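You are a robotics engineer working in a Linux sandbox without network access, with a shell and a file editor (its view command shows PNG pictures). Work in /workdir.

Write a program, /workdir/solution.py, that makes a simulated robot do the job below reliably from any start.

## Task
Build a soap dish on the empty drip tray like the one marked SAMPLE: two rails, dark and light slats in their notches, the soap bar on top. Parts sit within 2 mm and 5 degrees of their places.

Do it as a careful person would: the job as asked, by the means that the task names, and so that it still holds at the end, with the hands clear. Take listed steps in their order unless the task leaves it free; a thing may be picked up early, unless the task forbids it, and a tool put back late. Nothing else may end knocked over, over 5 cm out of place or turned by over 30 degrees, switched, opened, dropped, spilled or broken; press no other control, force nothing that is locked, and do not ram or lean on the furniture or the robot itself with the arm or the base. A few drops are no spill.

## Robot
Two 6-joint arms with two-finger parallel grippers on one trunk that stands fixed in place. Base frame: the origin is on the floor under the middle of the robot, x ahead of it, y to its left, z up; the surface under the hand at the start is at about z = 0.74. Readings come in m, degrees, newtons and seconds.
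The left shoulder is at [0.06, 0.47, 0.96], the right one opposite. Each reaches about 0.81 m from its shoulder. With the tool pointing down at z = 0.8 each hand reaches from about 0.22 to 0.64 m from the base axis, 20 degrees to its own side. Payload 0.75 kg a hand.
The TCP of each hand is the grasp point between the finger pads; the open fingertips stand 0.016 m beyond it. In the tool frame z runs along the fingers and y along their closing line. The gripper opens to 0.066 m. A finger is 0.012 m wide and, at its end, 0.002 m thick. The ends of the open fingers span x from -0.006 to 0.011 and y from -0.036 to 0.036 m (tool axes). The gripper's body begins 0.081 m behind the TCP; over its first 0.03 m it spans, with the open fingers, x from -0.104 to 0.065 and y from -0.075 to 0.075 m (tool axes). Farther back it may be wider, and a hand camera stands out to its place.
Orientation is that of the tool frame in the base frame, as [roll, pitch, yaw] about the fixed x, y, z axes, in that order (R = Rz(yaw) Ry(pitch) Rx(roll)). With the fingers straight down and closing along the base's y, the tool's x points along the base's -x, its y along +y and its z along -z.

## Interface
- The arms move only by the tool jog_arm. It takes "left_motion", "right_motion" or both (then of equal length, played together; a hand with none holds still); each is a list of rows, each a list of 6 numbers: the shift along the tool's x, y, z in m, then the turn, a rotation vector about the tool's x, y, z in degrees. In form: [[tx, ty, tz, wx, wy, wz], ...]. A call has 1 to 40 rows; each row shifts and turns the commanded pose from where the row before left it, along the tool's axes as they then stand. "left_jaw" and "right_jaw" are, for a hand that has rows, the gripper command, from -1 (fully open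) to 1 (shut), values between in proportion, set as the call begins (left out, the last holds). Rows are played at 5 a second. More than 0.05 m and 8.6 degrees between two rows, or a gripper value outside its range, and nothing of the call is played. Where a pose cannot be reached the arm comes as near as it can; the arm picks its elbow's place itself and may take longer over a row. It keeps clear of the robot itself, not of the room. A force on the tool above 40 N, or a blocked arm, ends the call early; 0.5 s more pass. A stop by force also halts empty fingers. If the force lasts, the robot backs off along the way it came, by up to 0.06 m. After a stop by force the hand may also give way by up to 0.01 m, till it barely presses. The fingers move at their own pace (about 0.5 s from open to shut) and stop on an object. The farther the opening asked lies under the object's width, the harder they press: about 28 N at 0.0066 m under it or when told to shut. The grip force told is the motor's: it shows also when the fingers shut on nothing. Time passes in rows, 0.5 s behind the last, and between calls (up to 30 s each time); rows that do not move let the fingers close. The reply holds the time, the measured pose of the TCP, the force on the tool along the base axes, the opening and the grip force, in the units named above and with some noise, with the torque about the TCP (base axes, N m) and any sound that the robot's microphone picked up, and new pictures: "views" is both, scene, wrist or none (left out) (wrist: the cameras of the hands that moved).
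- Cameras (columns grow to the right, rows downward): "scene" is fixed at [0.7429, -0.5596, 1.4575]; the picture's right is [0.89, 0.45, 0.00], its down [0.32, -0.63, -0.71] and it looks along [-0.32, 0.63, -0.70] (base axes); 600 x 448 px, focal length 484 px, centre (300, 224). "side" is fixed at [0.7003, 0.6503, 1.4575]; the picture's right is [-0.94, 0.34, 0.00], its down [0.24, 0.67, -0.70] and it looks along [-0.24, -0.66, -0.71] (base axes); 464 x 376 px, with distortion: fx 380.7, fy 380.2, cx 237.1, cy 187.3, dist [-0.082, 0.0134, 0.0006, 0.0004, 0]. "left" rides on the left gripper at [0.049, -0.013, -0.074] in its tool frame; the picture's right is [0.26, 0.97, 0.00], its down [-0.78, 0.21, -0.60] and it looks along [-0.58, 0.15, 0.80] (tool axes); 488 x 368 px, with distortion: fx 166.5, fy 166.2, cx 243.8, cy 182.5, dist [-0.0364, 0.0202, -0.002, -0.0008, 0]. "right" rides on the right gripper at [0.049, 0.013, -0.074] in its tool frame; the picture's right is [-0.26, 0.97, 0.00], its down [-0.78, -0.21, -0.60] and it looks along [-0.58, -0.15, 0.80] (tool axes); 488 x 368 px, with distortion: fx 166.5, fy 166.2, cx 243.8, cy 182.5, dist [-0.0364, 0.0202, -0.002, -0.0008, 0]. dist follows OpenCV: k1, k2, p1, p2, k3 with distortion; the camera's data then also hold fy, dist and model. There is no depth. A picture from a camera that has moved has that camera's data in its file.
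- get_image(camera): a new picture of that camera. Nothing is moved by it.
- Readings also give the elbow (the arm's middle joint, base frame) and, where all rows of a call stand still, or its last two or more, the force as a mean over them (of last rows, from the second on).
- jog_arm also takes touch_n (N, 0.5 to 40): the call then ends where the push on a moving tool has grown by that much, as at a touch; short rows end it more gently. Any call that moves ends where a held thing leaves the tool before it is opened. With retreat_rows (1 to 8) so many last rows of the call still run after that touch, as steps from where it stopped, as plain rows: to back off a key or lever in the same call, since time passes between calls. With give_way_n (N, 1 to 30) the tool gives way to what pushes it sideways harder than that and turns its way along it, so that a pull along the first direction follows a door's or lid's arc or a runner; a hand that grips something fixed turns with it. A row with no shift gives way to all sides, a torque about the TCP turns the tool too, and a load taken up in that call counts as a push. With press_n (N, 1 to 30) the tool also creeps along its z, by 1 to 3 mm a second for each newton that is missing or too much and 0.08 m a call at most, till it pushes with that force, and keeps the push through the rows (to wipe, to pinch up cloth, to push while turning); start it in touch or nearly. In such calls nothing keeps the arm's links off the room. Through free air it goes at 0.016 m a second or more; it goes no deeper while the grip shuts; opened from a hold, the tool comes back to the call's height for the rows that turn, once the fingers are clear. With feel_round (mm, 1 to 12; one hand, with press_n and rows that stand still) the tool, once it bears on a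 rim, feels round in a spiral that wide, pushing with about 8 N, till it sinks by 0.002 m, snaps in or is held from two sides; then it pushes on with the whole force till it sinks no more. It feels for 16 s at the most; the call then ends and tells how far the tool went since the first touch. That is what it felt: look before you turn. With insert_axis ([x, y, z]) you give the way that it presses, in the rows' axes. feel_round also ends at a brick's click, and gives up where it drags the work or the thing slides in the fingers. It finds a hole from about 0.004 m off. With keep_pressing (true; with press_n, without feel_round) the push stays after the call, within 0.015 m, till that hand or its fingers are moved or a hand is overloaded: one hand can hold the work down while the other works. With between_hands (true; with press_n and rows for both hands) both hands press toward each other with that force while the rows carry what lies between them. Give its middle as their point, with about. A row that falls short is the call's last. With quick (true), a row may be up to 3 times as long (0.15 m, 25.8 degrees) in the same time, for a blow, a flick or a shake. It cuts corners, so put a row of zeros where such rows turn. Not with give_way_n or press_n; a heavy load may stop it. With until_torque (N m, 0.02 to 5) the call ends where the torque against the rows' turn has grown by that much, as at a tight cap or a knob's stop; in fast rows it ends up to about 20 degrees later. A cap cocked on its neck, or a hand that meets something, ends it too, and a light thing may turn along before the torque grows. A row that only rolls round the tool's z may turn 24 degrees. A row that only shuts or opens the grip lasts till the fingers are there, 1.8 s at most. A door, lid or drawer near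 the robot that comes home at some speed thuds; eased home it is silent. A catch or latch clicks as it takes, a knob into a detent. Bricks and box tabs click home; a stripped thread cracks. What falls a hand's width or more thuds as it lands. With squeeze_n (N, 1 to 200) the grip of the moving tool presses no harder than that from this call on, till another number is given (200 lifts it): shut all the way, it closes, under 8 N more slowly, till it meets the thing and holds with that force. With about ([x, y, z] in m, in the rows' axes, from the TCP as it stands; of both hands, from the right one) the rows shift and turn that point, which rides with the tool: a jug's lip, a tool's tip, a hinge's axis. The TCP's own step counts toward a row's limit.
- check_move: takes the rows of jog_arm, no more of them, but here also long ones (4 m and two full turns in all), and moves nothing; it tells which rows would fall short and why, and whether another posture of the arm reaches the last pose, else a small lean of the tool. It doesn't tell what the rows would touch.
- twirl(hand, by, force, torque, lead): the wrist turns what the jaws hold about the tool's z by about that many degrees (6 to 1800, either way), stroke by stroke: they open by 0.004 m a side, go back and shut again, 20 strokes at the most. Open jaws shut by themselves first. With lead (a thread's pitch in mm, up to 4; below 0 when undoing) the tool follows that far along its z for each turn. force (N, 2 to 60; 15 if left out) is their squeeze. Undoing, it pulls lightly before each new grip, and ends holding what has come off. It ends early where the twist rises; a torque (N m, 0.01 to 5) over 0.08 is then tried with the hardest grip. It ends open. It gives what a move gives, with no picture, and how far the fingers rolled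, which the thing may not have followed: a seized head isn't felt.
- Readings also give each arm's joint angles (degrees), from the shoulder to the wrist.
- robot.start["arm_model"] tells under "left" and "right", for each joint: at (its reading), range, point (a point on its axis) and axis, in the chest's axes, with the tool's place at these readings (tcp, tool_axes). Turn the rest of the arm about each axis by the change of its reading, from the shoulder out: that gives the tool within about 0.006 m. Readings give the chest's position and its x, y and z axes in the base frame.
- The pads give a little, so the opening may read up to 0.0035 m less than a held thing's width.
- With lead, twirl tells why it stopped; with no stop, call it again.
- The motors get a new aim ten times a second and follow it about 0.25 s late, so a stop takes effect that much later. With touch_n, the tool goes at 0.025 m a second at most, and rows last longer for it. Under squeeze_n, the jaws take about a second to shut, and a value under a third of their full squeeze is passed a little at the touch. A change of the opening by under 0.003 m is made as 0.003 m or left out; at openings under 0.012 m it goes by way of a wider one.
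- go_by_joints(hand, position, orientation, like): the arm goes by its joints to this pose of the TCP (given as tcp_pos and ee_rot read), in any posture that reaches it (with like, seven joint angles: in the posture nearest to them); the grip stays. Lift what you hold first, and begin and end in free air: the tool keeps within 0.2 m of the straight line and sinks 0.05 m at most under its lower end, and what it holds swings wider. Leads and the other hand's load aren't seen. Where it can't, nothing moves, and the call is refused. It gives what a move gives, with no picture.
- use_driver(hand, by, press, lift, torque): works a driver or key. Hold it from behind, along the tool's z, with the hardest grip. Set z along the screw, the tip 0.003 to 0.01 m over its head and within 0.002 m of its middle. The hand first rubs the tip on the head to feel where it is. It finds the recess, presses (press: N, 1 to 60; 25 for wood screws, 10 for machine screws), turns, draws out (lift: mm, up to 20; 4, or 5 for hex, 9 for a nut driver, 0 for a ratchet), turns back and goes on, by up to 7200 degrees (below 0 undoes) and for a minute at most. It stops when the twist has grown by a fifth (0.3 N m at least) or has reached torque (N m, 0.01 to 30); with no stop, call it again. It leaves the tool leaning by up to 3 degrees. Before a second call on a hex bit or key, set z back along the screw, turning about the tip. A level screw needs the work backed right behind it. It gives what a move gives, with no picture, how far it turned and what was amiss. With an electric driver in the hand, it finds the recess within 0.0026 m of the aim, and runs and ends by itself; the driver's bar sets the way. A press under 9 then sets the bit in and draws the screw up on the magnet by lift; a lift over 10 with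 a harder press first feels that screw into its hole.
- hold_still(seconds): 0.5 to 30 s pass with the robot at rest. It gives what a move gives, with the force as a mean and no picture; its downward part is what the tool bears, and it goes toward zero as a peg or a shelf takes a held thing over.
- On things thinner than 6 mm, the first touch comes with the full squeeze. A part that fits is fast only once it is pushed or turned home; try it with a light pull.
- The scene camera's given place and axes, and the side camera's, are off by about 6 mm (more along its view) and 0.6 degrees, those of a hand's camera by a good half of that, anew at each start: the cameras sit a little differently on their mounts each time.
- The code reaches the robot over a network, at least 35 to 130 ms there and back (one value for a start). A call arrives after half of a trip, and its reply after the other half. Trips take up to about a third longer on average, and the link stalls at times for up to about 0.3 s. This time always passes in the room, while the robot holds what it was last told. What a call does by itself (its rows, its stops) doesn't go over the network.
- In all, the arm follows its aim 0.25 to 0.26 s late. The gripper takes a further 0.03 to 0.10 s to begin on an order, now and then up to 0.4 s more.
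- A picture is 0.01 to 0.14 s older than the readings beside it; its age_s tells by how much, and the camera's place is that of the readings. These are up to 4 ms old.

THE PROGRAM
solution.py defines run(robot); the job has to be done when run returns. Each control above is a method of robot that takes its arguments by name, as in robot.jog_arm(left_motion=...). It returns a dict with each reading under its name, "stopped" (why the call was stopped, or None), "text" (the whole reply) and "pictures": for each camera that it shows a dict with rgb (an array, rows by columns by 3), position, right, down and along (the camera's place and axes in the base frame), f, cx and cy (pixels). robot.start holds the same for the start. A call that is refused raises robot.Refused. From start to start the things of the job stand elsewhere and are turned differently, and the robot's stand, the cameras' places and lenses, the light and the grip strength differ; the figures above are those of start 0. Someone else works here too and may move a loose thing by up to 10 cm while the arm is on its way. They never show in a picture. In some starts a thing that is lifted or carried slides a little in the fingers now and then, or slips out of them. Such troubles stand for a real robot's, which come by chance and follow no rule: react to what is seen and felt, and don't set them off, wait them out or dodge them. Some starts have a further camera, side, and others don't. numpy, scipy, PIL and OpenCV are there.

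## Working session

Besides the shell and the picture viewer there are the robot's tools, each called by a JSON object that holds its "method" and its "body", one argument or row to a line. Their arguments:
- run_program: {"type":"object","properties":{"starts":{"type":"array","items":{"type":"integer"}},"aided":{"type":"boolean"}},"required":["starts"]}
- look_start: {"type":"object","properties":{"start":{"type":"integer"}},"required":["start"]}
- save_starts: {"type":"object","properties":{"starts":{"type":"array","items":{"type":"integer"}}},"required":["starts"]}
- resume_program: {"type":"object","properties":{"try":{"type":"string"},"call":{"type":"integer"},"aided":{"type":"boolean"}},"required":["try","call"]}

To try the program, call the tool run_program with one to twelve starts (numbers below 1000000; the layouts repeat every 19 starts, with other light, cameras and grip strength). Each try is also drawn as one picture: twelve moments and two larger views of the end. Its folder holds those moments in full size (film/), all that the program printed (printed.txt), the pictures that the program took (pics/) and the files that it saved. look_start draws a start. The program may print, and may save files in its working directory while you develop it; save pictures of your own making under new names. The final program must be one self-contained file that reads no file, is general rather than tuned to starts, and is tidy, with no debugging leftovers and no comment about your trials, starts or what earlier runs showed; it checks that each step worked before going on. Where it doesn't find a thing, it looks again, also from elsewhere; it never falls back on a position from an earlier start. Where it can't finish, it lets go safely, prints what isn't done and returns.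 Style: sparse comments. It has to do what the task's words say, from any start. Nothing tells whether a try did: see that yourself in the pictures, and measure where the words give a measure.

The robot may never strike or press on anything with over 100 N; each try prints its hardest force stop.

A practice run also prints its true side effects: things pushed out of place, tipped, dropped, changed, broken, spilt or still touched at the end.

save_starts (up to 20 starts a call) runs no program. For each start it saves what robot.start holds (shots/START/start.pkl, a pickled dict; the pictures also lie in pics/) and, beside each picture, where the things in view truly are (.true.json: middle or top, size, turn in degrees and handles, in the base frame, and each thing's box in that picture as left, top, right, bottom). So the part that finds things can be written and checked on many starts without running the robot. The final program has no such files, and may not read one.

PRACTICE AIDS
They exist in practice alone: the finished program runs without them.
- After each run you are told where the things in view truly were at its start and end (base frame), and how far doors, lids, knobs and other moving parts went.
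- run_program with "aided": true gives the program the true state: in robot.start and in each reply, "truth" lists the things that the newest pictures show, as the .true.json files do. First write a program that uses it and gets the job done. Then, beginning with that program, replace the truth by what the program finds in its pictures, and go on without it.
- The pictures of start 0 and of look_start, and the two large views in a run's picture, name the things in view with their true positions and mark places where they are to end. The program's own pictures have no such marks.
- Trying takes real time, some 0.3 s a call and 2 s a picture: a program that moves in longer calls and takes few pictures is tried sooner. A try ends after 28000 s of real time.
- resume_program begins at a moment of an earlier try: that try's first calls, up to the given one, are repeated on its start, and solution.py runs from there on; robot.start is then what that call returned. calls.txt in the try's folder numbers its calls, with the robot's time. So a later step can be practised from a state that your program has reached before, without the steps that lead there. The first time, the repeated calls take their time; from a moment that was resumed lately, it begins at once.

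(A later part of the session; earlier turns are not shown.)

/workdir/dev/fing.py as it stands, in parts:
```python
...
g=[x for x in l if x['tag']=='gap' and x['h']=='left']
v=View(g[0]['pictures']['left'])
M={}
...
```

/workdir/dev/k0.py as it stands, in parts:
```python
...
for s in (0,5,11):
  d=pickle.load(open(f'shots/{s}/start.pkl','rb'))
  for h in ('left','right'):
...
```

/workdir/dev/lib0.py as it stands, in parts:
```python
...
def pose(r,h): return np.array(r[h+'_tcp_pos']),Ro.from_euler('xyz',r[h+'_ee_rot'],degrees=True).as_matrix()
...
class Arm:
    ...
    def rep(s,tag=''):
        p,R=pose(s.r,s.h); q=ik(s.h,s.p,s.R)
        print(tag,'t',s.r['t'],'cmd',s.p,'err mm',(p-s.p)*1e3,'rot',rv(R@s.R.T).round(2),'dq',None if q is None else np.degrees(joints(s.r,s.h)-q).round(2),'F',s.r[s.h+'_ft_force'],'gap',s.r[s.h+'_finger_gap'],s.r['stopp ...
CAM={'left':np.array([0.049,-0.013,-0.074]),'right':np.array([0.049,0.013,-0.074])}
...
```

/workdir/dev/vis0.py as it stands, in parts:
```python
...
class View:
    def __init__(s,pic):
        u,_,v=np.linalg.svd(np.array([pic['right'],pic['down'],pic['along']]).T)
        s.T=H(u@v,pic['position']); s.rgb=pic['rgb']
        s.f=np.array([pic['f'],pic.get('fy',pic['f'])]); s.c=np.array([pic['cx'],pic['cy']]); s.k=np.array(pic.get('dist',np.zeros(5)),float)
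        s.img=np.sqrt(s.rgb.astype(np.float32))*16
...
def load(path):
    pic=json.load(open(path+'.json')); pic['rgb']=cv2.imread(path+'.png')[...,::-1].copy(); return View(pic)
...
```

```bash
cd /workdir; mkdir -p src; cat > src/a_geom.py <<'E'
"""Builds the soap dish on the drip tray: two rails, five slats and the soap bar."""
import cv2
import numpy as np
from scipy.optimize import least_squares
from scipy.spatial.transform import Rotation

MM = 1e-3
DEG = np.pi / 180
TABLE = 0.74


# ---------------------------------------------------------------- poses

def rot(axis, angle):
    return cv2.Rodrigues(np.eye(3)["xyz".index(axis)] * float(angle))[0]


def frame(R=np.eye(3), p=(0, 0, 0)):
    T = np.eye(4)
    T[:3, :3], T[:3, 3] = R, p
    return T


def shift(x=0.0, y=0.0, z=0.0):
    return frame(p=(x, y, z))


def turn(axis, angle):
    return frame(rot(axis, angle))


def inv(T):
    return frame(T[:3, :3].T, -T[:3, :3].T @ T[:3, 3])


def apply(T, points):
    return np.asarray(points) @ T[:3, :3].T + T[:3, 3]


def exp(v):
    return frame(cv2.Rodrigues(np.array(v[3:6], float))[0], v[:3])


def log(T):
    return np.r_[T[:3, 3], Rotation.from_matrix(T[:3, :3]).as_rotvec()]


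def exp_many(V):
    T = np.tile(np.eye(4), (len(V), 1, 1))
    T[:, :3, :3], T[:, :3, 3] = Rotation.from_rotvec(V[:, 3:]).as_matrix(), V[:, :3]
    return T


def on_table(x, y, yaw, height=0.0):
    return frame(rot("z", yaw), (x, y, TABLE + height))


def heading(T):
    return np.arctan2(T[1, 0], T[0, 0])


def spread(x, y, z, rx, ry, rz):
    """Standard deviations of a pose, from millimetres and degrees."""
    return np.r_[np.array([x, y, z]) * MM, np.array([rx, ry, rz]) * DEG]


# ---------------------------------------------------------------- shapes

class Shape:
    """A box with box-shaped cuts, centred on its origin, x along its length (given in mm)."""

    def __init__(self, size, cuts=()):
        self.half = np.array(size) * MM / 2
        cuts = np.clip(np.array(cuts, float).reshape(-1, 2, 3) * MM, -self.half, self.half)
        grid = [np.unique(np.r_[-self.half[a], self.half[a], cuts[:, :, a].ravel()]) for a in range(3)]
        mids = np.stack(np.meshgrid(*[(g[1:] + g[:-1]) / 2 for g in grid], indexing="ij"), -1)
        solid = np.ones(mids.shape[:3], bool)
        for lo, hi in cuts:
            solid &= ~((mids > lo) & (mids < hi)).all(-1)
        self.boxes = np.array([[[grid[a][i[a] + k] for a in range(3)] for k in (0, 1)]
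                               for i in np.argwhere(solid)])
        edges = []
        for a in range(3):
            b, c = (a + 1) % 3, (a + 2) % 3
            cells = np.pad(solid, 1).transpose(a, b, c)
            for j, k in np.ndindex(len(grid[b]), len(grid[c])):
                around = cells[:, j:j + 2, k:k + 2].reshape(-1, 4)
                code = around @ [1, 2, 4, 8] * (around.sum(1) % 2)
                breaks = np.flatnonzero(np.diff(code))
                for i0, i1 in zip(breaks[:-1], breaks[1:]):
                    if code[i1]:
                        edge = np.zeros((2, 3))
                        edge[:, a], edge[:, b], edge[:, c] = grid[a][[i0, i1]], grid[b][j], grid[c][k]
                        edges.append(edge)
        self.edges = np.array(edges)
        self.corners = self.half * (np.array(list(np.ndindex(2, 2, 2))) * 2 - 1)


RAIL_OFFSET = 27 * MM
NOTCH_PITCH = 26 * MM
NOTCH_DEPTH = 5 * MM
GROOVE_DEPTH = 9 * MM
TRAY = Shape((148, 96, 16), [[(-64.8, 21.35, -1), (64.8, 32.65, 9)], [(-64.8, -32.65, -1), (64.8, -21.35, 9)],
                             [(-64.8, -16.2, 0), (64.8, 16.2, 9)]])
SURROUND = Shape((176, 124, 7), [[(-74.6, -48.6, -9), (74.6, 48.6, 9)]])
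SURROUND_AT = shift(z=-4.5 * MM)
RAIL = Shape((128, 10, 20), [[(26 * k - 6.1, -9, 5), (26 * k + 6.1, 9, 11)] for k in range(-2, 3)])
SLAT = Shape((88, 11, 18), [[(27 * k - 5.7, -9, -10), (27 * k + 5.7, 9, -4)] for k in (-1, 1)])
SOAP = Shape((78, 54, 24))


# ---------------------------------------------------------------- arm kinematics

SIDE = {"left": 1.0, "right": -1.0}
ELBOW = np.array([0.0595, 0.0, 0.3])
UPPER, BEND = np.linalg.norm(ELBOW), np.arctan2(ELBOW[0], ELBOW[2])
FORE, TOOL = 0.3, 0.1998
Q_MIN = np.array([-175, -104, 2, -175, -105, -175]) * DEG
Q_MAX = np.array([175, 70, 178, 175, 126, 175]) * DEG


def shoulder(side):
    return np.array([0.06, 0.47 * side, 0.96])


def links(side, q):
    """The elbow, the wrist and the tool's pose at joint angles q."""
    R = rot("z", -side * q[0]) @ rot("y", q[1])
    elbow = shoulder(side) + R @ ELBOW
    R = R @ rot("y", q[2])
    wrist = elbow + R[:, 2] * FORE
    R = R @ rot("z", -side * q[3]) @ rot("y", q[4]) @ rot("z", -side * q[5])
    return elbow, wrist, frame(R, wrist + R[:, 2] * TOOL)


def forward(side, q):
    return links(side, q)[2]


def solve(side, T):
    """Joint angles for a tool pose (elbow up, wrist bent down), or None beyond the arm's length."""
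    w = T[:3, 3] - T[:3, 2] * TOOL - shoulder(side)
    c = (w @ w - UPPER ** 2 - FORE ** 2) / (2 * UPPER * FORE)
    if abs(c) > 1:
        return None
    b = np.arccos(c)
    waist = np.arctan2(w[1], w[0])
    lift = np.arctan2(np.hypot(w[0], w[1]), w[2]) - np.arctan2(FORE * np.sin(b), UPPER + FORE * c) - BEND
    M = (rot("z", waist) @ rot("y", lift + b + BEND)).T @ T[:3, :3]
    return np.array([-side * waist, lift, b + BEND, -side * np.arctan2(M[1, 2], M[0, 2]),
                     np.arccos(np.clip(M[2, 2], -1, 1)), -side * np.arctan2(M[2, 1], -M[2, 0])])
E
cat > src/b_vis.py <<'E'


# ---------------------------------------------------------------- vision

class View:
    """One picture. `pose` (camera to base) starts as given and is refined by whoever knows better."""

    def __init__(self, picture):
        u, _, vt = np.linalg.svd(np.array([picture["right"], picture["down"], picture["along"]]).T)
        self.given = frame(u @ vt, picture["position"])
        self.pose = self.given
        self.rgb = np.asarray(picture["rgb"])
        self.size = np.array(self.rgb.shape[1::-1])
        self.f = np.array([picture["f"], picture.get("fy", picture["f"])])
        self.c = np.array([picture["cx"], picture["cy"]])
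        self.k = np.array(picture.get("dist", np.zeros(5)), float)
        self.image = np.sqrt(self.rgb.astype(np.float32) + 4) * 16
        self.blocked = np.zeros(self.rgb.shape[:2], np.uint8)
        self.tensors = {}

    def pixels(self, P):
        """Projects points given in the camera's frame."""
        z = np.maximum(P[..., 2], 1e-3)
        x, y, k = P[..., 0] / z, P[..., 1] / z, self.k
        r = np.minimum(x * x + y * y, 4.0)
        g = 1 + r * (k[0] + r * (k[1] + r * k[4]))
        return np.stack([x * g + 2 * k[2] * x * y + k[3] * (r + 2 * x * x),
                         y * g + k[2] * (r + 2 * y * y) + 2 * k[3] * x * y], -1) * self.f + self.c

    def project(self, points):
        return self.pixels(apply(inv(self.pose), points))

    def index(self, uv):
        i = np.clip(np.rint(uv), 0, self.size - 1).astype(int)
        return i[..., 1], i[..., 0]

    def shows(self, uv):
        return ((uv > 3) & (uv < self.size - 4)).all(-1) & (self.blocked[self.index(uv)] == 0)

    def block(self, points, margin=3):
        """Marks the convex hull of points (camera frame) as hidden behind the robot."""
        points = points[points[:, 2] > 2 * MM]
        if len(points) > 2:
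            hull = cv2.convexHull(np.clip(self.pixels(points), -3000, 3000).astype(np.int32))
            cv2.fillConvexPoly(self.blocked, hull, 1)
            cv2.polylines(self.blocked, [hull], True, 1, 2 * margin + 1)

    def edginess(self, uv, normal, blur):
        """From -1 to 1: how much the picture at uv looks like an edge with that normal."""
        if blur not in self.tensors:
            soft = cv2.GaussianBlur(self.image, (0, 0), blur)
            gx, gy = (cv2.Sobel(soft, -1, *d) * (blur / 8) for d in ((1, 0), (0, 1)))
            self.tensors[blur] = np.stack([(gx * gx).sum(2), (gx * gy).sum(2), (gy * gy).sum(2)], -1)
        J = self.tensors[blur][self.index(uv)]
        nx, ny = normal[..., 0], normal[..., 1]
        square = J[..., 0] * nx * nx + 2 * J[..., 1] * nx * ny + J[..., 2] * ny * ny
        across, along = np.sqrt(np.abs(square)), np.sqrt(np.abs(J[..., 0] + J[..., 2] - square))
        return (across - along) / (across + along + 3.0) * self.shows(uv)

    def find_edges(self, uv, normal, reach):
        """For each point, the offset along its normal to the likeliest edge, and that edge's contrast."""
        s = np.arange(-2 * reach - 2, 2 * reach + 2.01, 0.5)
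        along = np.arange(-2.0, 2.1)[:, None] * (normal[:, ::-1] * [1, -1])[:, None, None]
        grid = (uv[:, None, None] + s[:, None, None] * normal[:, None, None] + along).astype(np.float32)
        profile = cv2.remap(self.image, grid.reshape(len(uv), -1, 2), None, cv2.INTER_CUBIC,
                            borderMode=cv2.BORDER_REPLICATE).reshape(len(uv), len(s), 5, 3).mean(2)
        g, s = np.linalg.norm(profile[:, 3:] - profile[:, :-3], axis=2), (s[3:] + s[:-3]) / 2
        peaks = (g[:, 1:-1] >= g[:, :-2]) & (g[:, 1:-1] > g[:, 2:])
        merit = peaks * np.minimum(g[:, 1:-1], 25) * np.exp(-0.5 * (s[1:-1] / reach) ** 2)
        i, k = np.arange(len(uv)), merit.argmax(1) + 1
        a, b, c = g[i, k - 1], g[i, k], g[i, k + 1]
        offset = s[k] + np.clip(0.25 * (a - c) / np.minimum(a - 2 * b + c, -1e-6), -0.5, 0.5)
        return offset, b * (merit.max(1) > 0)


def hidden(points, eye, boxes):
    ray = eye - points
    ray /= np.linalg.norm(ray, axis=1, keepdims=True)
    t = (boxes - points[:, None, None]) / np.where(abs(ray) < 1e-9, 1e-9, ray)[:, None, None]
    return (t.max(2).min(2) > np.maximum(t.min(2).max(2), 0) + 2e-5).any(1)


def normals(view, T, points, ways):
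    """Pixels and picture normals of edge points; T, or a stack of them, leads into the camera's frame."""
    R, p = np.swapaxes(T[..., :3, :3], -1, -2), T[..., None, :3, 3]
    uv = view.pixels(points @ R + p)
    d = view.pixels((points + ways * 1e-4) @ R + p) - uv
    return uv, d[..., ::-1] * [-1, 1] / (np.linalg.norm(d, axis=-1, keepdims=True) + 1e-12)


def edge_points(view, edges, T, step):
    ends = apply(T, edges)
    depth = np.maximum(ends[..., 2], 5 * MM)
    length = np.linalg.norm(np.diff(ends[..., :2] / depth[..., None], axis=1)[:, 0], axis=1) * view.f[0]
    count = np.clip(length / step, length > 3.5, 60).astype(int) * (ends[..., 2].min(1) > 5 * MM)
    which = np.repeat(np.arange(len(edges)), count)
    u = (np.arange(len(which)) - np.repeat(np.cumsum(count) - count, count) + 0.5) / count[which]
    u = u * depth[which, 0] / (u * depth[which, 0] + (1 - u) * depth[which, 1])
    span = edges[which, 1] - edges[which, 0]
    return edges[which, 0] + u[:, None] * span, span / np.linalg.norm(span, axis=1, keepdims=True)


def visible(view, shape, pose, others=(), step=4):
    """Points and directions along the edges of a shape that the view shows; others may hide them."""
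    T = inv(view.pose) @ pose
    points, ways = edge_points(view, shape.edges, T, step)
    keep = view.shows(view.pixels(apply(T, points)))
    points, ways = points[keep], ways[keep]
    for other, at in [(shape, pose), *others]:
        keep = ~hidden(apply(inv(at) @ pose, points), apply(inv(at), view.pose[:3, 3]), other.boxes)
        points, ways = points[keep], ways[keep]
    return points, ways


def match(view, T, points, ways, reach):
    """Finds each model edge point in the picture: target pixels, normals and weights."""
    uv, normal = normals(view, T, points, ways)
    offset, contrast = view.find_edges(uv, normal, reach)
    gap = uv[:, None] - uv
    across = abs((gap * normal).sum(2))
    crowded = ((across > 0.3) & (across < 2.5) & ((gap ** 2).sum(2) < 16)).any(1)
    weight = np.clip((contrast - 1.5) / 10, 0, 1) * np.where(crowded, 0.3, 1.0)
    return uv + normal * offset[:, None], normal, weight


def scores(views, shape, pose, candidates, others=(), blur=1.5, step=7):
    """Mean edge agreement of candidate poses that lie near `pose`."""
    total, count = np.zeros(len(candidates)), 0
    for view in views:
        points, ways = visible(view, shape, pose, others, step)
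        for k in range(0, len(candidates) if len(points) else 0, 500):
            uv, normal = normals(view, inv(view.pose) @ candidates[k:k + 500], points, ways)
            total[k:k + 500] += view.edginess(uv, normal, blur).sum(1)
        count += len(points)
    return total / max(count, 15)


def search(views, shape, pose, sigma, others=(), pivot=np.eye(4), tries=1500):
    """Random search with shrinking steps; sigma is the pose's spread in the axes of pose @ pivot."""
    rng = np.random.default_rng(0)
    pool = np.zeros((1, 6))
    for scale, blur, count in ((1.0, 2.5, tries), (0.3, 2.0, tries // 2), (0.12, 1.2, tries // 3), (0.05, 1.2, tries // 3)):
        steps = np.vstack([pool, pool[np.arange(count) % len(pool)] + rng.normal(size=(count, 6)) * sigma * scale])
        poses = pose @ pivot @ exp_many(steps) @ inv(pivot)
        merit = scores(views, shape, poses[0], poses, others, blur) - 0.004 * ((steps / sigma) ** 2).sum(1)
        order = np.argsort(-merit)
        pool = steps[order[:12]]
    return poses[order[0]]


def refine(views, shape, pose, prior, sigma, others=(), pivot=np.eye(4), reaches=(2.0, 1.5, 1.0, 1.0)):
    """Fits the edges to a fraction of a pixel. Returns the pose and the share of edge points that agree."""
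    x = log(inv(prior @ pivot) @ pose @ pivot)
    agree = 0.0

    def at(x):
        return prior @ pivot @ exp(x) @ inv(pivot)

    for reach in reaches:
        seen = []
        for view in views:
            points, ways = visible(view, shape, at(x), others)
            if len(points) > 3:
                seen.append((view, points, *match(view, inv(view.pose) @ at(x), points, ways, reach)))
        if not seen:
            break

        def misses(x):
            return np.concatenate([((v.project(apply(at(x), p)) - uv) * n).sum(1) for v, p, uv, n, _ in seen])

        weight = np.concatenate([s[4] for s in seen])
        r = misses(x)
        J = np.stack([(misses(x + d) - r) / 1e-5 for d in np.eye(6) * 1e-5], 1)
        step = np.zeros(6)
        for _ in range(6):
            w = weight / (1 + ((r + J @ step) / (0.45 * reach)) ** 2) / (1.2 * reach) ** 2
            step = -np.linalg.solve(J.T * w @ J + np.diag(sigma ** -2.0), J.T @ (w * r) + x / sigma ** 2)
        x = x + step
        agree = ((abs(r + J @ step) < 0.8) & (weight > 0.05)).sum() / max(len(r), 15)
    return at(x), agree
E
cat > dev/common.py <<'E'
import sys,pickle,json,time,glob,os
for f in sorted(glob.glob('/workdir/src/[a-z]_*.py')): exec(compile(open(f).read(),f,'exec'))
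np.set_printoptions(precision=2,suppress=True,linewidth=170)
U=np.array([1e3]*3+[1/DEG]*3)
def draw(v,items,sc=2,box=None,mask=False):
    im=(255*(v.rgb[...,::-1]/255.)**0.8).astype(np.uint8)
    if mask: im[...,0]=np.where(v.blocked>0,np.minimum(im[...,0].astype(int)+70,255),im[...,0])
    im=cv2.resize(im,None,fx=sc,fy=sc,interpolation=cv2.INTER_CUBIC).copy()
    for i,(sh,T) in enumerate(items):
        P,_=visible(v,sh,T,[x for k,x in enumerate(items) if k!=i],2)
        for u in v.project(apply(T,P)): cv2.circle(im,tuple(((u+.5)*sc-.5).round().astype(int)),0 if sc<3 else 1,[(0,0,255),(0,255,255),(255,0,255),(0,255,0)][i%4],-1)
    return im if box is None else im[box[1]*sc:box[3]*sc,box[0]*sc:box[2]*sc]
def montage(ims,cols,fn='/workdir/dev/z.png'):
    H=max(i.shape[0] for i in ims);W=max(i.shape[1] for i in ims); rows=(len(ims)+cols-1)//cols
    M=np.zeros((rows*H,cols*W,3),np.uint8)
    for k,i in enumerate(ims): M[k//cols*H:k//cols*H+i.shape[0],k%cols*W:k%cols*W+i.shape[1]]=i
    cv2.imwrite(fn,M)
def readpose(r,h): return frame(Rotation.from_euler('xyz',r[h+'_ee_rot'],degrees=True).as_matrix(),r[h+'_tcp_pos'])
E
cat > dev/fing2.py <<'E'
exec(open('/workdir/dev/common.py').read())
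# bundle: finger edges + a mount error per camera
sets=[]
for s in range(19):
    d=pickle.load(open(f'shots/{s}/start.pkl','rb'))
    for h in ('left','right'): sets.append([(View(d['pictures'][h]),d[h+'_finger_gap'],h,inv(readpose(d,h)))])
for s in range(3):
    l=pickle.load(open(f'runs/005_start{s}/log.pkl','rb'))
    for k,h in enumerate(('left','right')):
        sets[2*s+k]+=[(View(x['pictures'][h]),x[h+'_finger_gap'],h,inv(readpose(x,h))) for x in l if x['tag']=='gap' and x['h']==h][:4]
M={}
for h in ('left','right'):
    m=np.mean([t@v.given for st in sets for v,_,hh,t in st if hh==h],0); u,_,w=np.linalg.svd(m[:3,:3]); M[h]=frame(u@w,m[:3,3])
E0=np.array([[[10,.6,17],[2.5,0,16]],[[1,.2,14],[-22,6.8,-44]],[[10.7,2,16],[15.5,12,-8]]])*MM
def edges(E,gap): 
    e=E+[0,gap/2,0]; return np.vstack([e,e*[1,-1,1]])
def find(v,gap,h,E):
    rng=np.random.default_rng(0); P,W=edge_points(v,edges(E,gap),inv(M[h]),3); best=np.zeros(6)
    for sc,bl in ((4,2.5),(1,1.5),(.3,1.2)):
        V=best+np.c_[rng.normal(size=(2500,3))*sc*MM,np.zeros((2500,3))]; T=np.linalg.inv(exp_many(V)@M[h])
        best=V[v.edginess(*normals(v,T,P,W),bl).sum(1).argmax()]
    return best
X=np.array([find(*st[0][:3],E0) for st in sets]); E=E0.copy()
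for reach in (2.5,1.5,1,1):
    obs=[]
    for k,st in enumerate(sets):
        for v,gap,h,_ in st:
            T=inv(exp(X[k])@M[h])
            for i,e in enumerate(edges(E,gap)):
                if i%3==2 and gap<0.04: continue
                P,W=edge_points(v,e[None],T,4)
                if len(P): obs.append((k,v,gap,h,i,np.linalg.norm(P-e[0],axis=1)/np.linalg.norm(e[1]-e[0]),*match(v,T,P,W,reach)))
    def res(x):
        En=E+x[:18].reshape(3,2,3)*MM; Xn=X+x[18:].reshape(-1,6)*MM
        r=[x[:18]*.2,Xn[:,:3].mean(0)*1e5,(Xn/spread(4,4,4,.3,.3,.3)).ravel()*.7]
        Ts={}
        for k,v,gap,h,i,u,uv,n,w in obs:
            if k not in Ts: Ts[k]=inv(exp(Xn[k])@M[h])
            e=(En[i%3]+[0,gap/2,0])*[1,1 if i<3 else -1,1]; r.append(w*((v.pixels(apply(Ts[k],e[0]+u[:,None]*(e[1]-e[0])))-uv)*n).sum(1))
        return np.concatenate(r)
    r=least_squares(res,np.zeros(18+6*len(sets)),loss='soft_l1',f_scale=.3*reach,max_nfev=5)
    E=E+r.x[:18].reshape(3,2,3)*MM; X=X+r.x[18:].reshape(-1,6)*MM; print(np.median(abs(r.fun)))
print((E*1e3).round(2).tolist()); print((X*U)[:8]); print((X*U).std(0))
pickle.dump((E,X,M),open('dev/fing.pkl','wb'))
E
python3 dev/fing2.py
```

```text
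0.14131422634170526
0.12213391473408741
0.11688087302114963
0.1152382697285961
[[[10.08, 0.19, 16.63], [2.48, -0.0, 16.3]], [[-1.62, 0.26, 15.05], [-22.83, 6.08, -44.0]], [[8.79, 2.62, 15.85], [13.79, 12.41, -8.2]]]
[[-1.31  6.07 -1.75 -0.27 -0.02  0.1 ]
 [-2.06 -0.49 -2.55 -0.13 -0.07  0.05]
 [ 0.81  1.93  0.79  0.11  0.   -0.07]
 [ 4.04 -1.59 -2.82  0.09 -0.01 -0.13]
 [ 1.   -0.14 -3.72 -0.   -0.01 -0.06]
 [-4.14  4.45  2.   -0.18 -0.03  0.  ]
 [-0.85 -3.16 -6.48 -0.02 -0.    0.  ]
 [-0.27  1.56 -2.16  0.01  0.01  0.  ]]
[3.24 2.19 3.67 0.07 0.01 0.04]
```

```bash
cd /workdir; cat >> src/b_vis.py <<'E'


# One finger in the tool's frame, y counted from its pad: three sharp edges and three convex lumps.
FINGER_EDGES = MM * np.array([[(10.08, 0.19, 16.63), (2.48, 0.0, 16.3)], [(-1.62, 0.26, 15.05), (-22.83, 6.08, -44.0)],
                              [(8.79, 2.62, 15.85), (13.79, 12.41, -8.2)]])
FINGER_LUMPS = [MM * np.array(lump) for lump in (
    [(10, 0, 16.6), (9, 2.6, 16), (-1, 0, 16), (-1, 2.6, 16), (-27, 7, -55), (-27, 26, -55), (20, 5, -38), (20, 25, -38)],
    [(x, y, z) for x, z in ((20, -37), (25.5, -40), (28, -46), (27, -55), (20, -60)) for y in (6, 25)],
    [(x, y, z) for x in (-25, 0, 21) for y in (7, 20, 36) for z in (-56, -68)])]


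def both_fingers(points, gap):
    one = points + [0, gap / 2, 0]
    return np.concatenate([one, one * [1, -1, 1]])


def block_fingers(view, mount, gap):
    for lump in FINGER_LUMPS:
        for points in np.split(both_fingers(lump, gap), 2):
            view.block(apply(inv(mount), points))


def find_mount(view, given, gap):
    """Where the hand camera truly sits on the tool, from the outline of the open fingers."""
    edges = both_fingers(FINGER_EDGES, gap)
    points, ways = edge_points(view, edges, inv(given), 3)
    rng, x = np.random.default_rng(0), np.zeros(6)
    for scale, blur in ((4.5, 2.5), (1.0, 1.5), (0.3, 1.2)):
        steps = x + np.c_[rng.normal(size=(3000, 3)) * scale * MM, np.zeros((3000, 3))]
        uv, normal = normals(view, np.linalg.inv(exp_many(steps) @ given), points, ways)
        x = steps[view.edginess(uv, normal, blur).sum(1).argmax()]
    for reach in (2.0, 1.2, 1.0):
        uv, normal, weight = match(view, inv(exp(x) @ given), points, ways, reach)

        def misses(x):
            r = ((view.pixels(apply(inv(exp(x) @ given), points)) - uv) * normal).sum(1)
            return np.r_[r * weight, x / spread(6, 6, 6, 0.2, 0.2, 0.2)]

        fit = least_squares(misses, x, loss="soft_l1", f_scale=0.3 * reach, x_scale=MM)
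        x = fit.x
    return exp(x) @ given, np.mean((abs(fit.fun[:-6]) < 0.6) & (weight > 0.3))
E
cat > dev/cal1.py <<'E'
exec(open('/workdir/dev/common.py').read())
data={}; ims=[]
for s in range(3):
    l=pickle.load(open(f'runs/005_start{s}/log.pkl','rb'))
    for h in ('left','right'):
        L=[x for x in l if x['h']==h]; v=View(L[0]['pictures'][h]); M0=inv(readpose(L[0],h))@v.given
        M,ag=find_mount(v,M0,L[0][h+'_finger_gap']); print(s,h,'mount',log(M@inv(M0))*U,ag)
        if s==0 and h=='left':
            for x in L[0:5:4]:
                v=View(x['pictures'][h]); block_fingers(v,M,x[h+'_finger_gap']); ims.append(draw(v,[],1,mask=True))
        W=on_table(*L[0]['T'][:2],-np.pi/2,8*MM); out=[]; t0=time.time()
        for x in L:
            if x['tag']!='tray': continue
            v=View(x['pictures'][h]); rd=v.given@inv(M0); v.pose=rd@M; block_fingers(v,M,x[h+'_finger_gap'])
            piv=inv(W)@v.pose
            T=search([v],TRAY,W,spread(5,5,5,3.5,3.5,3.5),[(SURROUND,W@SURROUND_AT)],piv,4000)
            T,ag=refine([v],TRAY,T,T,spread(20,20,20,10,10,10),[(SURROUND,T@SURROUND_AT)])
            true=W@inv(T)@v.pose@inv(M); out.append((solve(SIDE[h],rd),x['cmd'],true,ag,inv(v.pose)@T,M,W))
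            if len(out) in(3,15) and s<2: ims.append(draw(v,[(TRAY,T)],1))
        print('  agree',np.array([o[3] for o in out]),'t',(time.time()-t0)/22)
        data[s,h]=out
pickle.dump(data,open('dev/cal1.pkl','wb')); montage(ims[:9],3)
E
python3 dev/cal1.py
```

```text
0 left mount [-1.63  5.31 -1.39 -0.55 -0.14 -0.06] 1.0
  agree [0.97 0.87 0.89 0.93 0.91 0.93 0.68 0.98 0.92 0.91 0.85 0.93 0.85 0.9  0.97 0.92 0.95 0.91 0.94 0.95 0.58 0.86] t 0.469816348769448
0 right mount [-2.42 -0.18 -2.54 -0.21 -0.57  0.  ] 1.0
  agree [0.87 0.94 0.83 0.91 0.9  0.98 0.94 0.96 0.87 0.95 0.9  0.87 0.92 0.97 0.87 0.93 0.86 0.9  0.93 0.91 0.91 0.88] t 0.4634501175446944
1 left mount [ 0.32  1.38  1.05  0.2  -0.06 -0.13] 1.0
  agree [0.91 0.84 0.85 0.78 0.88 0.85 0.93 0.85 0.95 0.93 0.86 0.88 0.82 0.9  0.93 0.85 0.88 0.84 0.9  0.81 0.85 0.81] t 0.48270702362060547
1 right mount [ 4.03 -1.08 -3.    0.06 -0.29 -0.2 ] 0.9830508474576272
  agree [0.87 0.8  0.85 0.83 0.81 0.8  0.73 0.79 0.82 0.77 0.9  0.83 0.77 0.75 0.87 0.9  0.87 0.81 0.87 0.91 0.71 0.77] t 0.4698552001606334
2 left mount [ 1.69 -0.09 -2.9  -0.02 -0.03 -0.19] 0.9914529914529915
  agree [0.96 0.98 0.92 0.86 0.96 0.99 0.95 0.93 0.99 0.97 0.94 0.94 0.89 0.95 0.96 0.89 0.9  0.89 0.91 0.92 0.91 0.87] t 0.46486696329983795
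2 right mount [-4.29  4.26  1.93 -0.35 -0.01 -0.11] 1.0
  agree [0.88 0.8  0.95 0.94 0.89 0.83 0.93 0.87 0.92 0.95 0.94 0.94 0.89 0.9  0.93 0.93 0.95 0.9  0.96 0.92 0.98 0.97] t 0.4741336865858598
```

View /workdir/dev/z.png

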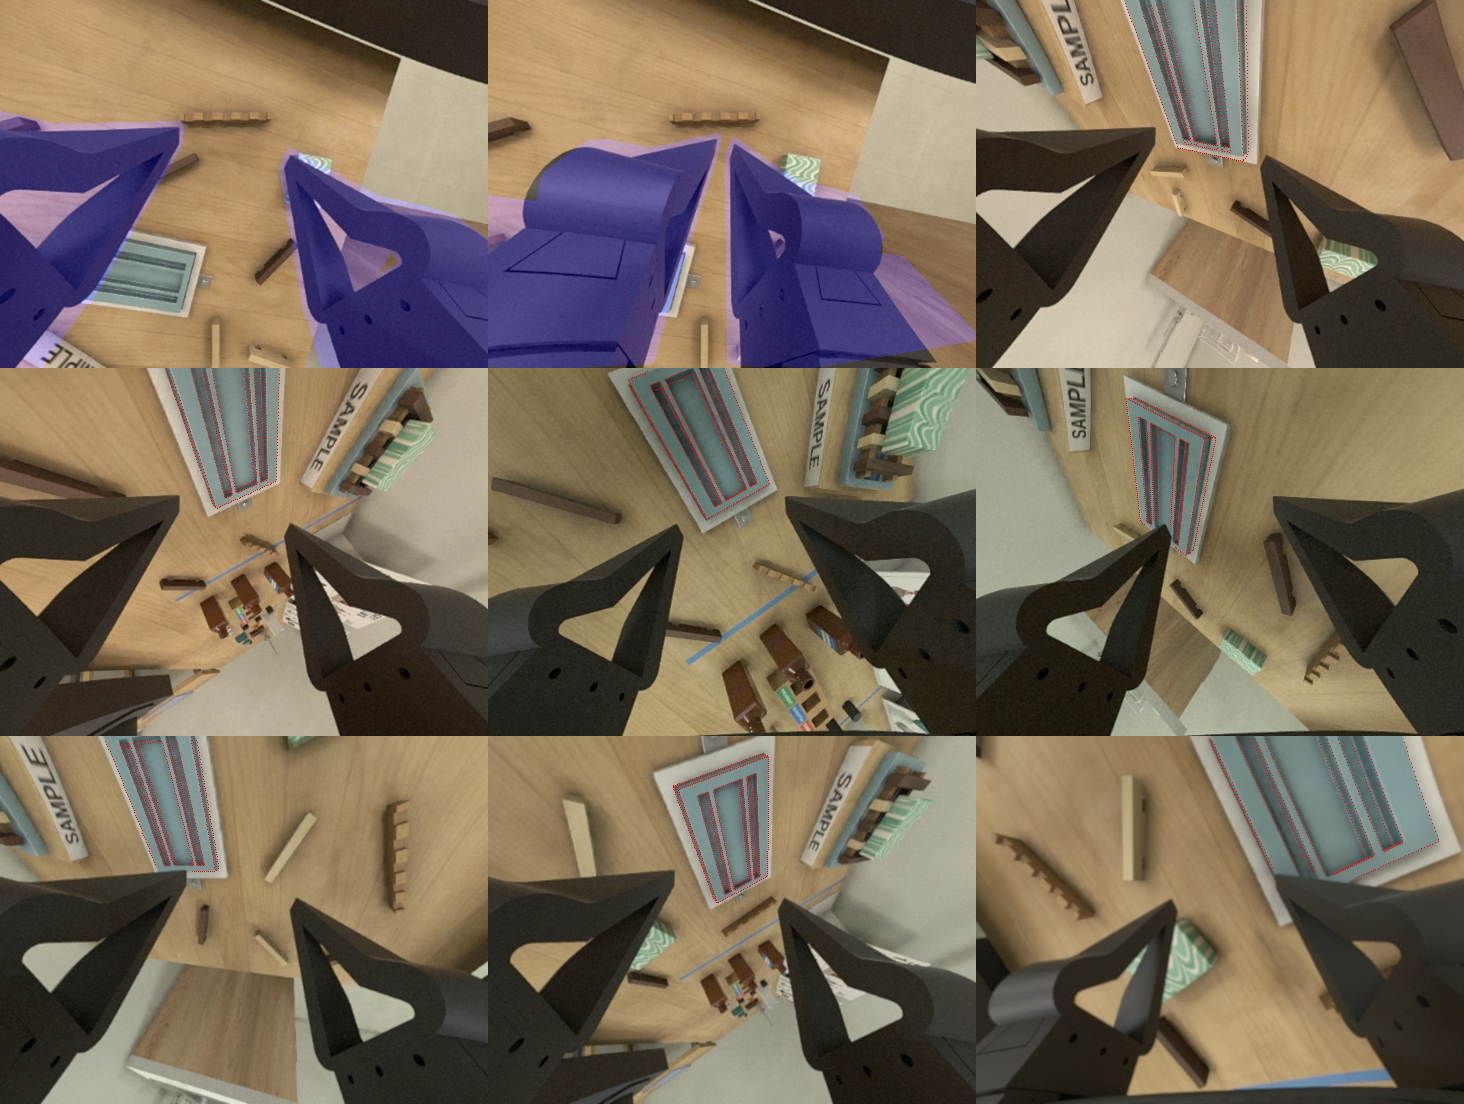

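```bash
cd /workdir && ls && cat src/a_geom.py
```

```text
dev
pics
runs
shots
solution.py
src
start0
"""Builds the soap dish on the drip tray: two rails, five slats and the soap bar."""
import cv2
import numpy as np
from scipy.optimize import least_squares
from scipy.spatial.transform import Rotation

MM = 1e-3
DEG = np.pi / 180
TABLE = 0.74


# ---------------------------------------------------------------- poses

def rot(axis, angle):
    return cv2.Rodrigues(np.eye(3)["xyz".index(axis)] * float(angle))[0]


def frame(R=np.eye(3), p=(0, 0, 0)):
    T = np.eye(4)
    T[:3, :3], T[:3, 3] = R, p
    return T


def shift(x=0.0, y=0.0, z=0.0):
    return frame(p=(x, y, z))


def turn(axis, angle):
    return frame(rot(axis, angle))


def inv(T):
    return frame(T[:3, :3].T, -T[:3, :3].T @ T[:3, 3])


def apply(T, points):
    return np.asarray(points) @ T[:3, :3].T + T[:3, 3]


def exp(v):
    return frame(cv2.Rodrigues(np.array(v[3:6], float))[0], v[:3])


def log(T):
    return np.r_[T[:3, 3], Rotation.from_matrix(T[:3, :3]).as_rotvec()]


def exp_many(V):
    T = np.tile(np.eye(4), (len(V), 1, 1))
    T[:, :3, :3], T[:, :3, 3] = Rotation.from_rotvec(V[:, 3:]).as_matrix(), V[:, :3]
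    return T


def on_table(x, y, yaw, height=0.0):
    return frame(rot("z", yaw), (x, y, TABLE + height))


def heading(T):
    return np.arctan2(T[1, 0], T[0, 0])


def spread(x, y, z, rx, ry, rz):
    """Standard deviations of a pose, from millimetres and degrees."""
    return np.r_[np.array([x, y, z]) * MM, np.array([rx, ry, rz]) * DEG]


# ---------------------------------------------------------------- shapes

class Shape:
    """A box with box-shaped cuts, centred on its origin, x along its length (given in mm)."""

    def __init__(self, size, cuts=()):
        self.half = np.array(size) * MM / 2
        cuts = np.clip(np.array(cuts, float).reshape(-1, 2, 3) * MM, -self.half, self.half)
        grid = [np.unique(np.r_[-self.half[a], self.half[a], cuts[:, :, a].ravel()]) for a in range(3)]
        mids = np.stack(np.meshgrid(*[(g[1:] + g[:-1]) / 2 for g in grid], indexing="ij"), -1)
        solid = np.ones(mids.shape[:3], bool)
        for lo, hi in cuts:
            solid &= ~((mids > lo) & (mids < hi)).all(-1)
        self.boxes = np.array([[[grid[a][i[a] + k] for a in range(3)] for k in (0, 1)]
                               for i in np.argwhere(solid)])
        edges = []
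        for a in range(3):
            b, c = (a + 1) % 3, (a + 2) % 3
            cells = np.pad(solid, 1).transpose(a, b, c)
            for j, k in np.ndindex(len(grid[b]), len(grid[c])):
                around = cells[:, j:j + 2, k:k + 2].reshape(-1, 4)
                code = around @ [1, 2, 4, 8] * (around.sum(1) % 2)
                breaks = np.flatnonzero(np.diff(code))
                for i0, i1 in zip(breaks[:-1], breaks[1:]):
                    if code[i1]:
                        edge = np.zeros((2, 3))
                        edge[:, a], edge[:, b], edge[:, c] = grid[a][[i0, i1]], grid[b][j], grid[c][k]
                        edges.append(edge)
        self.edges = np.array(edges)
        self.corners = self.half * (np.array(list(np.ndindex(2, 2, 2))) * 2 - 1)


RAIL_OFFSET = 27 * MM
NOTCH_PITCH = 26 * MM
NOTCH_DEPTH = 5 * MM
GROOVE_DEPTH = 9 * MM
TRAY = Shape((148, 96, 16), [[(-64.8, 21.35, -1), (64.8, 32.65, 9)], [(-64.8, -32.65, -1), (64.8, -21.35, 9)],
                             [(-64.8, -16.2, 0), (64.8, 16.2, 9)]])
SURROUND = Shape((176, 124, 7), [[(-74.6, -48.6, -9), (74.6, 48.6, 9)]])
SURROUND_AT = shift(z=-4.5 * MM)
RAIL = Shape((128, 10, 20), [[(26 * k - 6.1, -9, 5), (26 * k + 6.1, 9, 11)] for k in range(-2, 3)])
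SLAT = Shape((88, 11, 18), [[(27 * k - 5.7, -9, -10), (27 * k + 5.7, 9, -4)] for k in (-1, 1)])
SOAP = Shape((78, 54, 24))


# ---------------------------------------------------------------- arm kinematics

SIDE = {"left": 1.0, "right": -1.0}
ELBOW = np.array([0.0595, 0.0, 0.3])
UPPER, BEND = np.linalg.norm(ELBOW), np.arctan2(ELBOW[0], ELBOW[2])
FORE, TOOL = 0.3, 0.1998
Q_MIN = np.array([-175, -104, 2, -175, -105, -175]) * DEG
Q_MAX = np.array([175, 70, 178, 175, 126, 175]) * DEG


def shoulder(side):
    return np.array([0.06, 0.47 * side, 0.96])


def links(side, q):
    """The elbow, the wrist and the tool's pose at joint angles q."""
    R = rot("z", -side * q[0]) @ rot("y", q[1])
    elbow = shoulder(side) + R @ ELBOW
    R = R @ rot("y", q[2])
    wrist = elbow + R[:, 2] * FORE
    R = R @ rot("z", -side * q[3]) @ rot("y", q[4]) @ rot("z", -side * q[5])
    return elbow, wrist, frame(R, wrist + R[:, 2] * TOOL)


def forward(side, q):
    return links(side, q)[2]


def solve(side, T):
    """Joint angles for a tool pose (elbow up, wrist bent down), or None beyond the arm's length."""
    w = T[:3, 3] - T[:3, 2] * TOOL - shoulder(side)
    c = (w @ w - UPPER ** 2 - FORE ** 2) / (2 * UPPER * FORE)
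    if abs(c) > 1:
        return None
    b = np.arccos(c)
    waist = np.arctan2(w[1], w[0])
    lift = np.arctan2(np.hypot(w[0], w[1]), w[2]) - np.arctan2(FORE * np.sin(b), UPPER + FORE * c) - BEND
    M = (rot("z", waist) @ rot("y", lift + b + BEND)).T @ T[:3, :3]
    return np.array([-side * waist, lift, b + BEND, -side * np.arctan2(M[1, 2], M[0, 2]),
                     np.arccos(np.clip(M[2, 2], -1, 1)), -side * np.arctan2(M[2, 1], -M[2, 0])])
```

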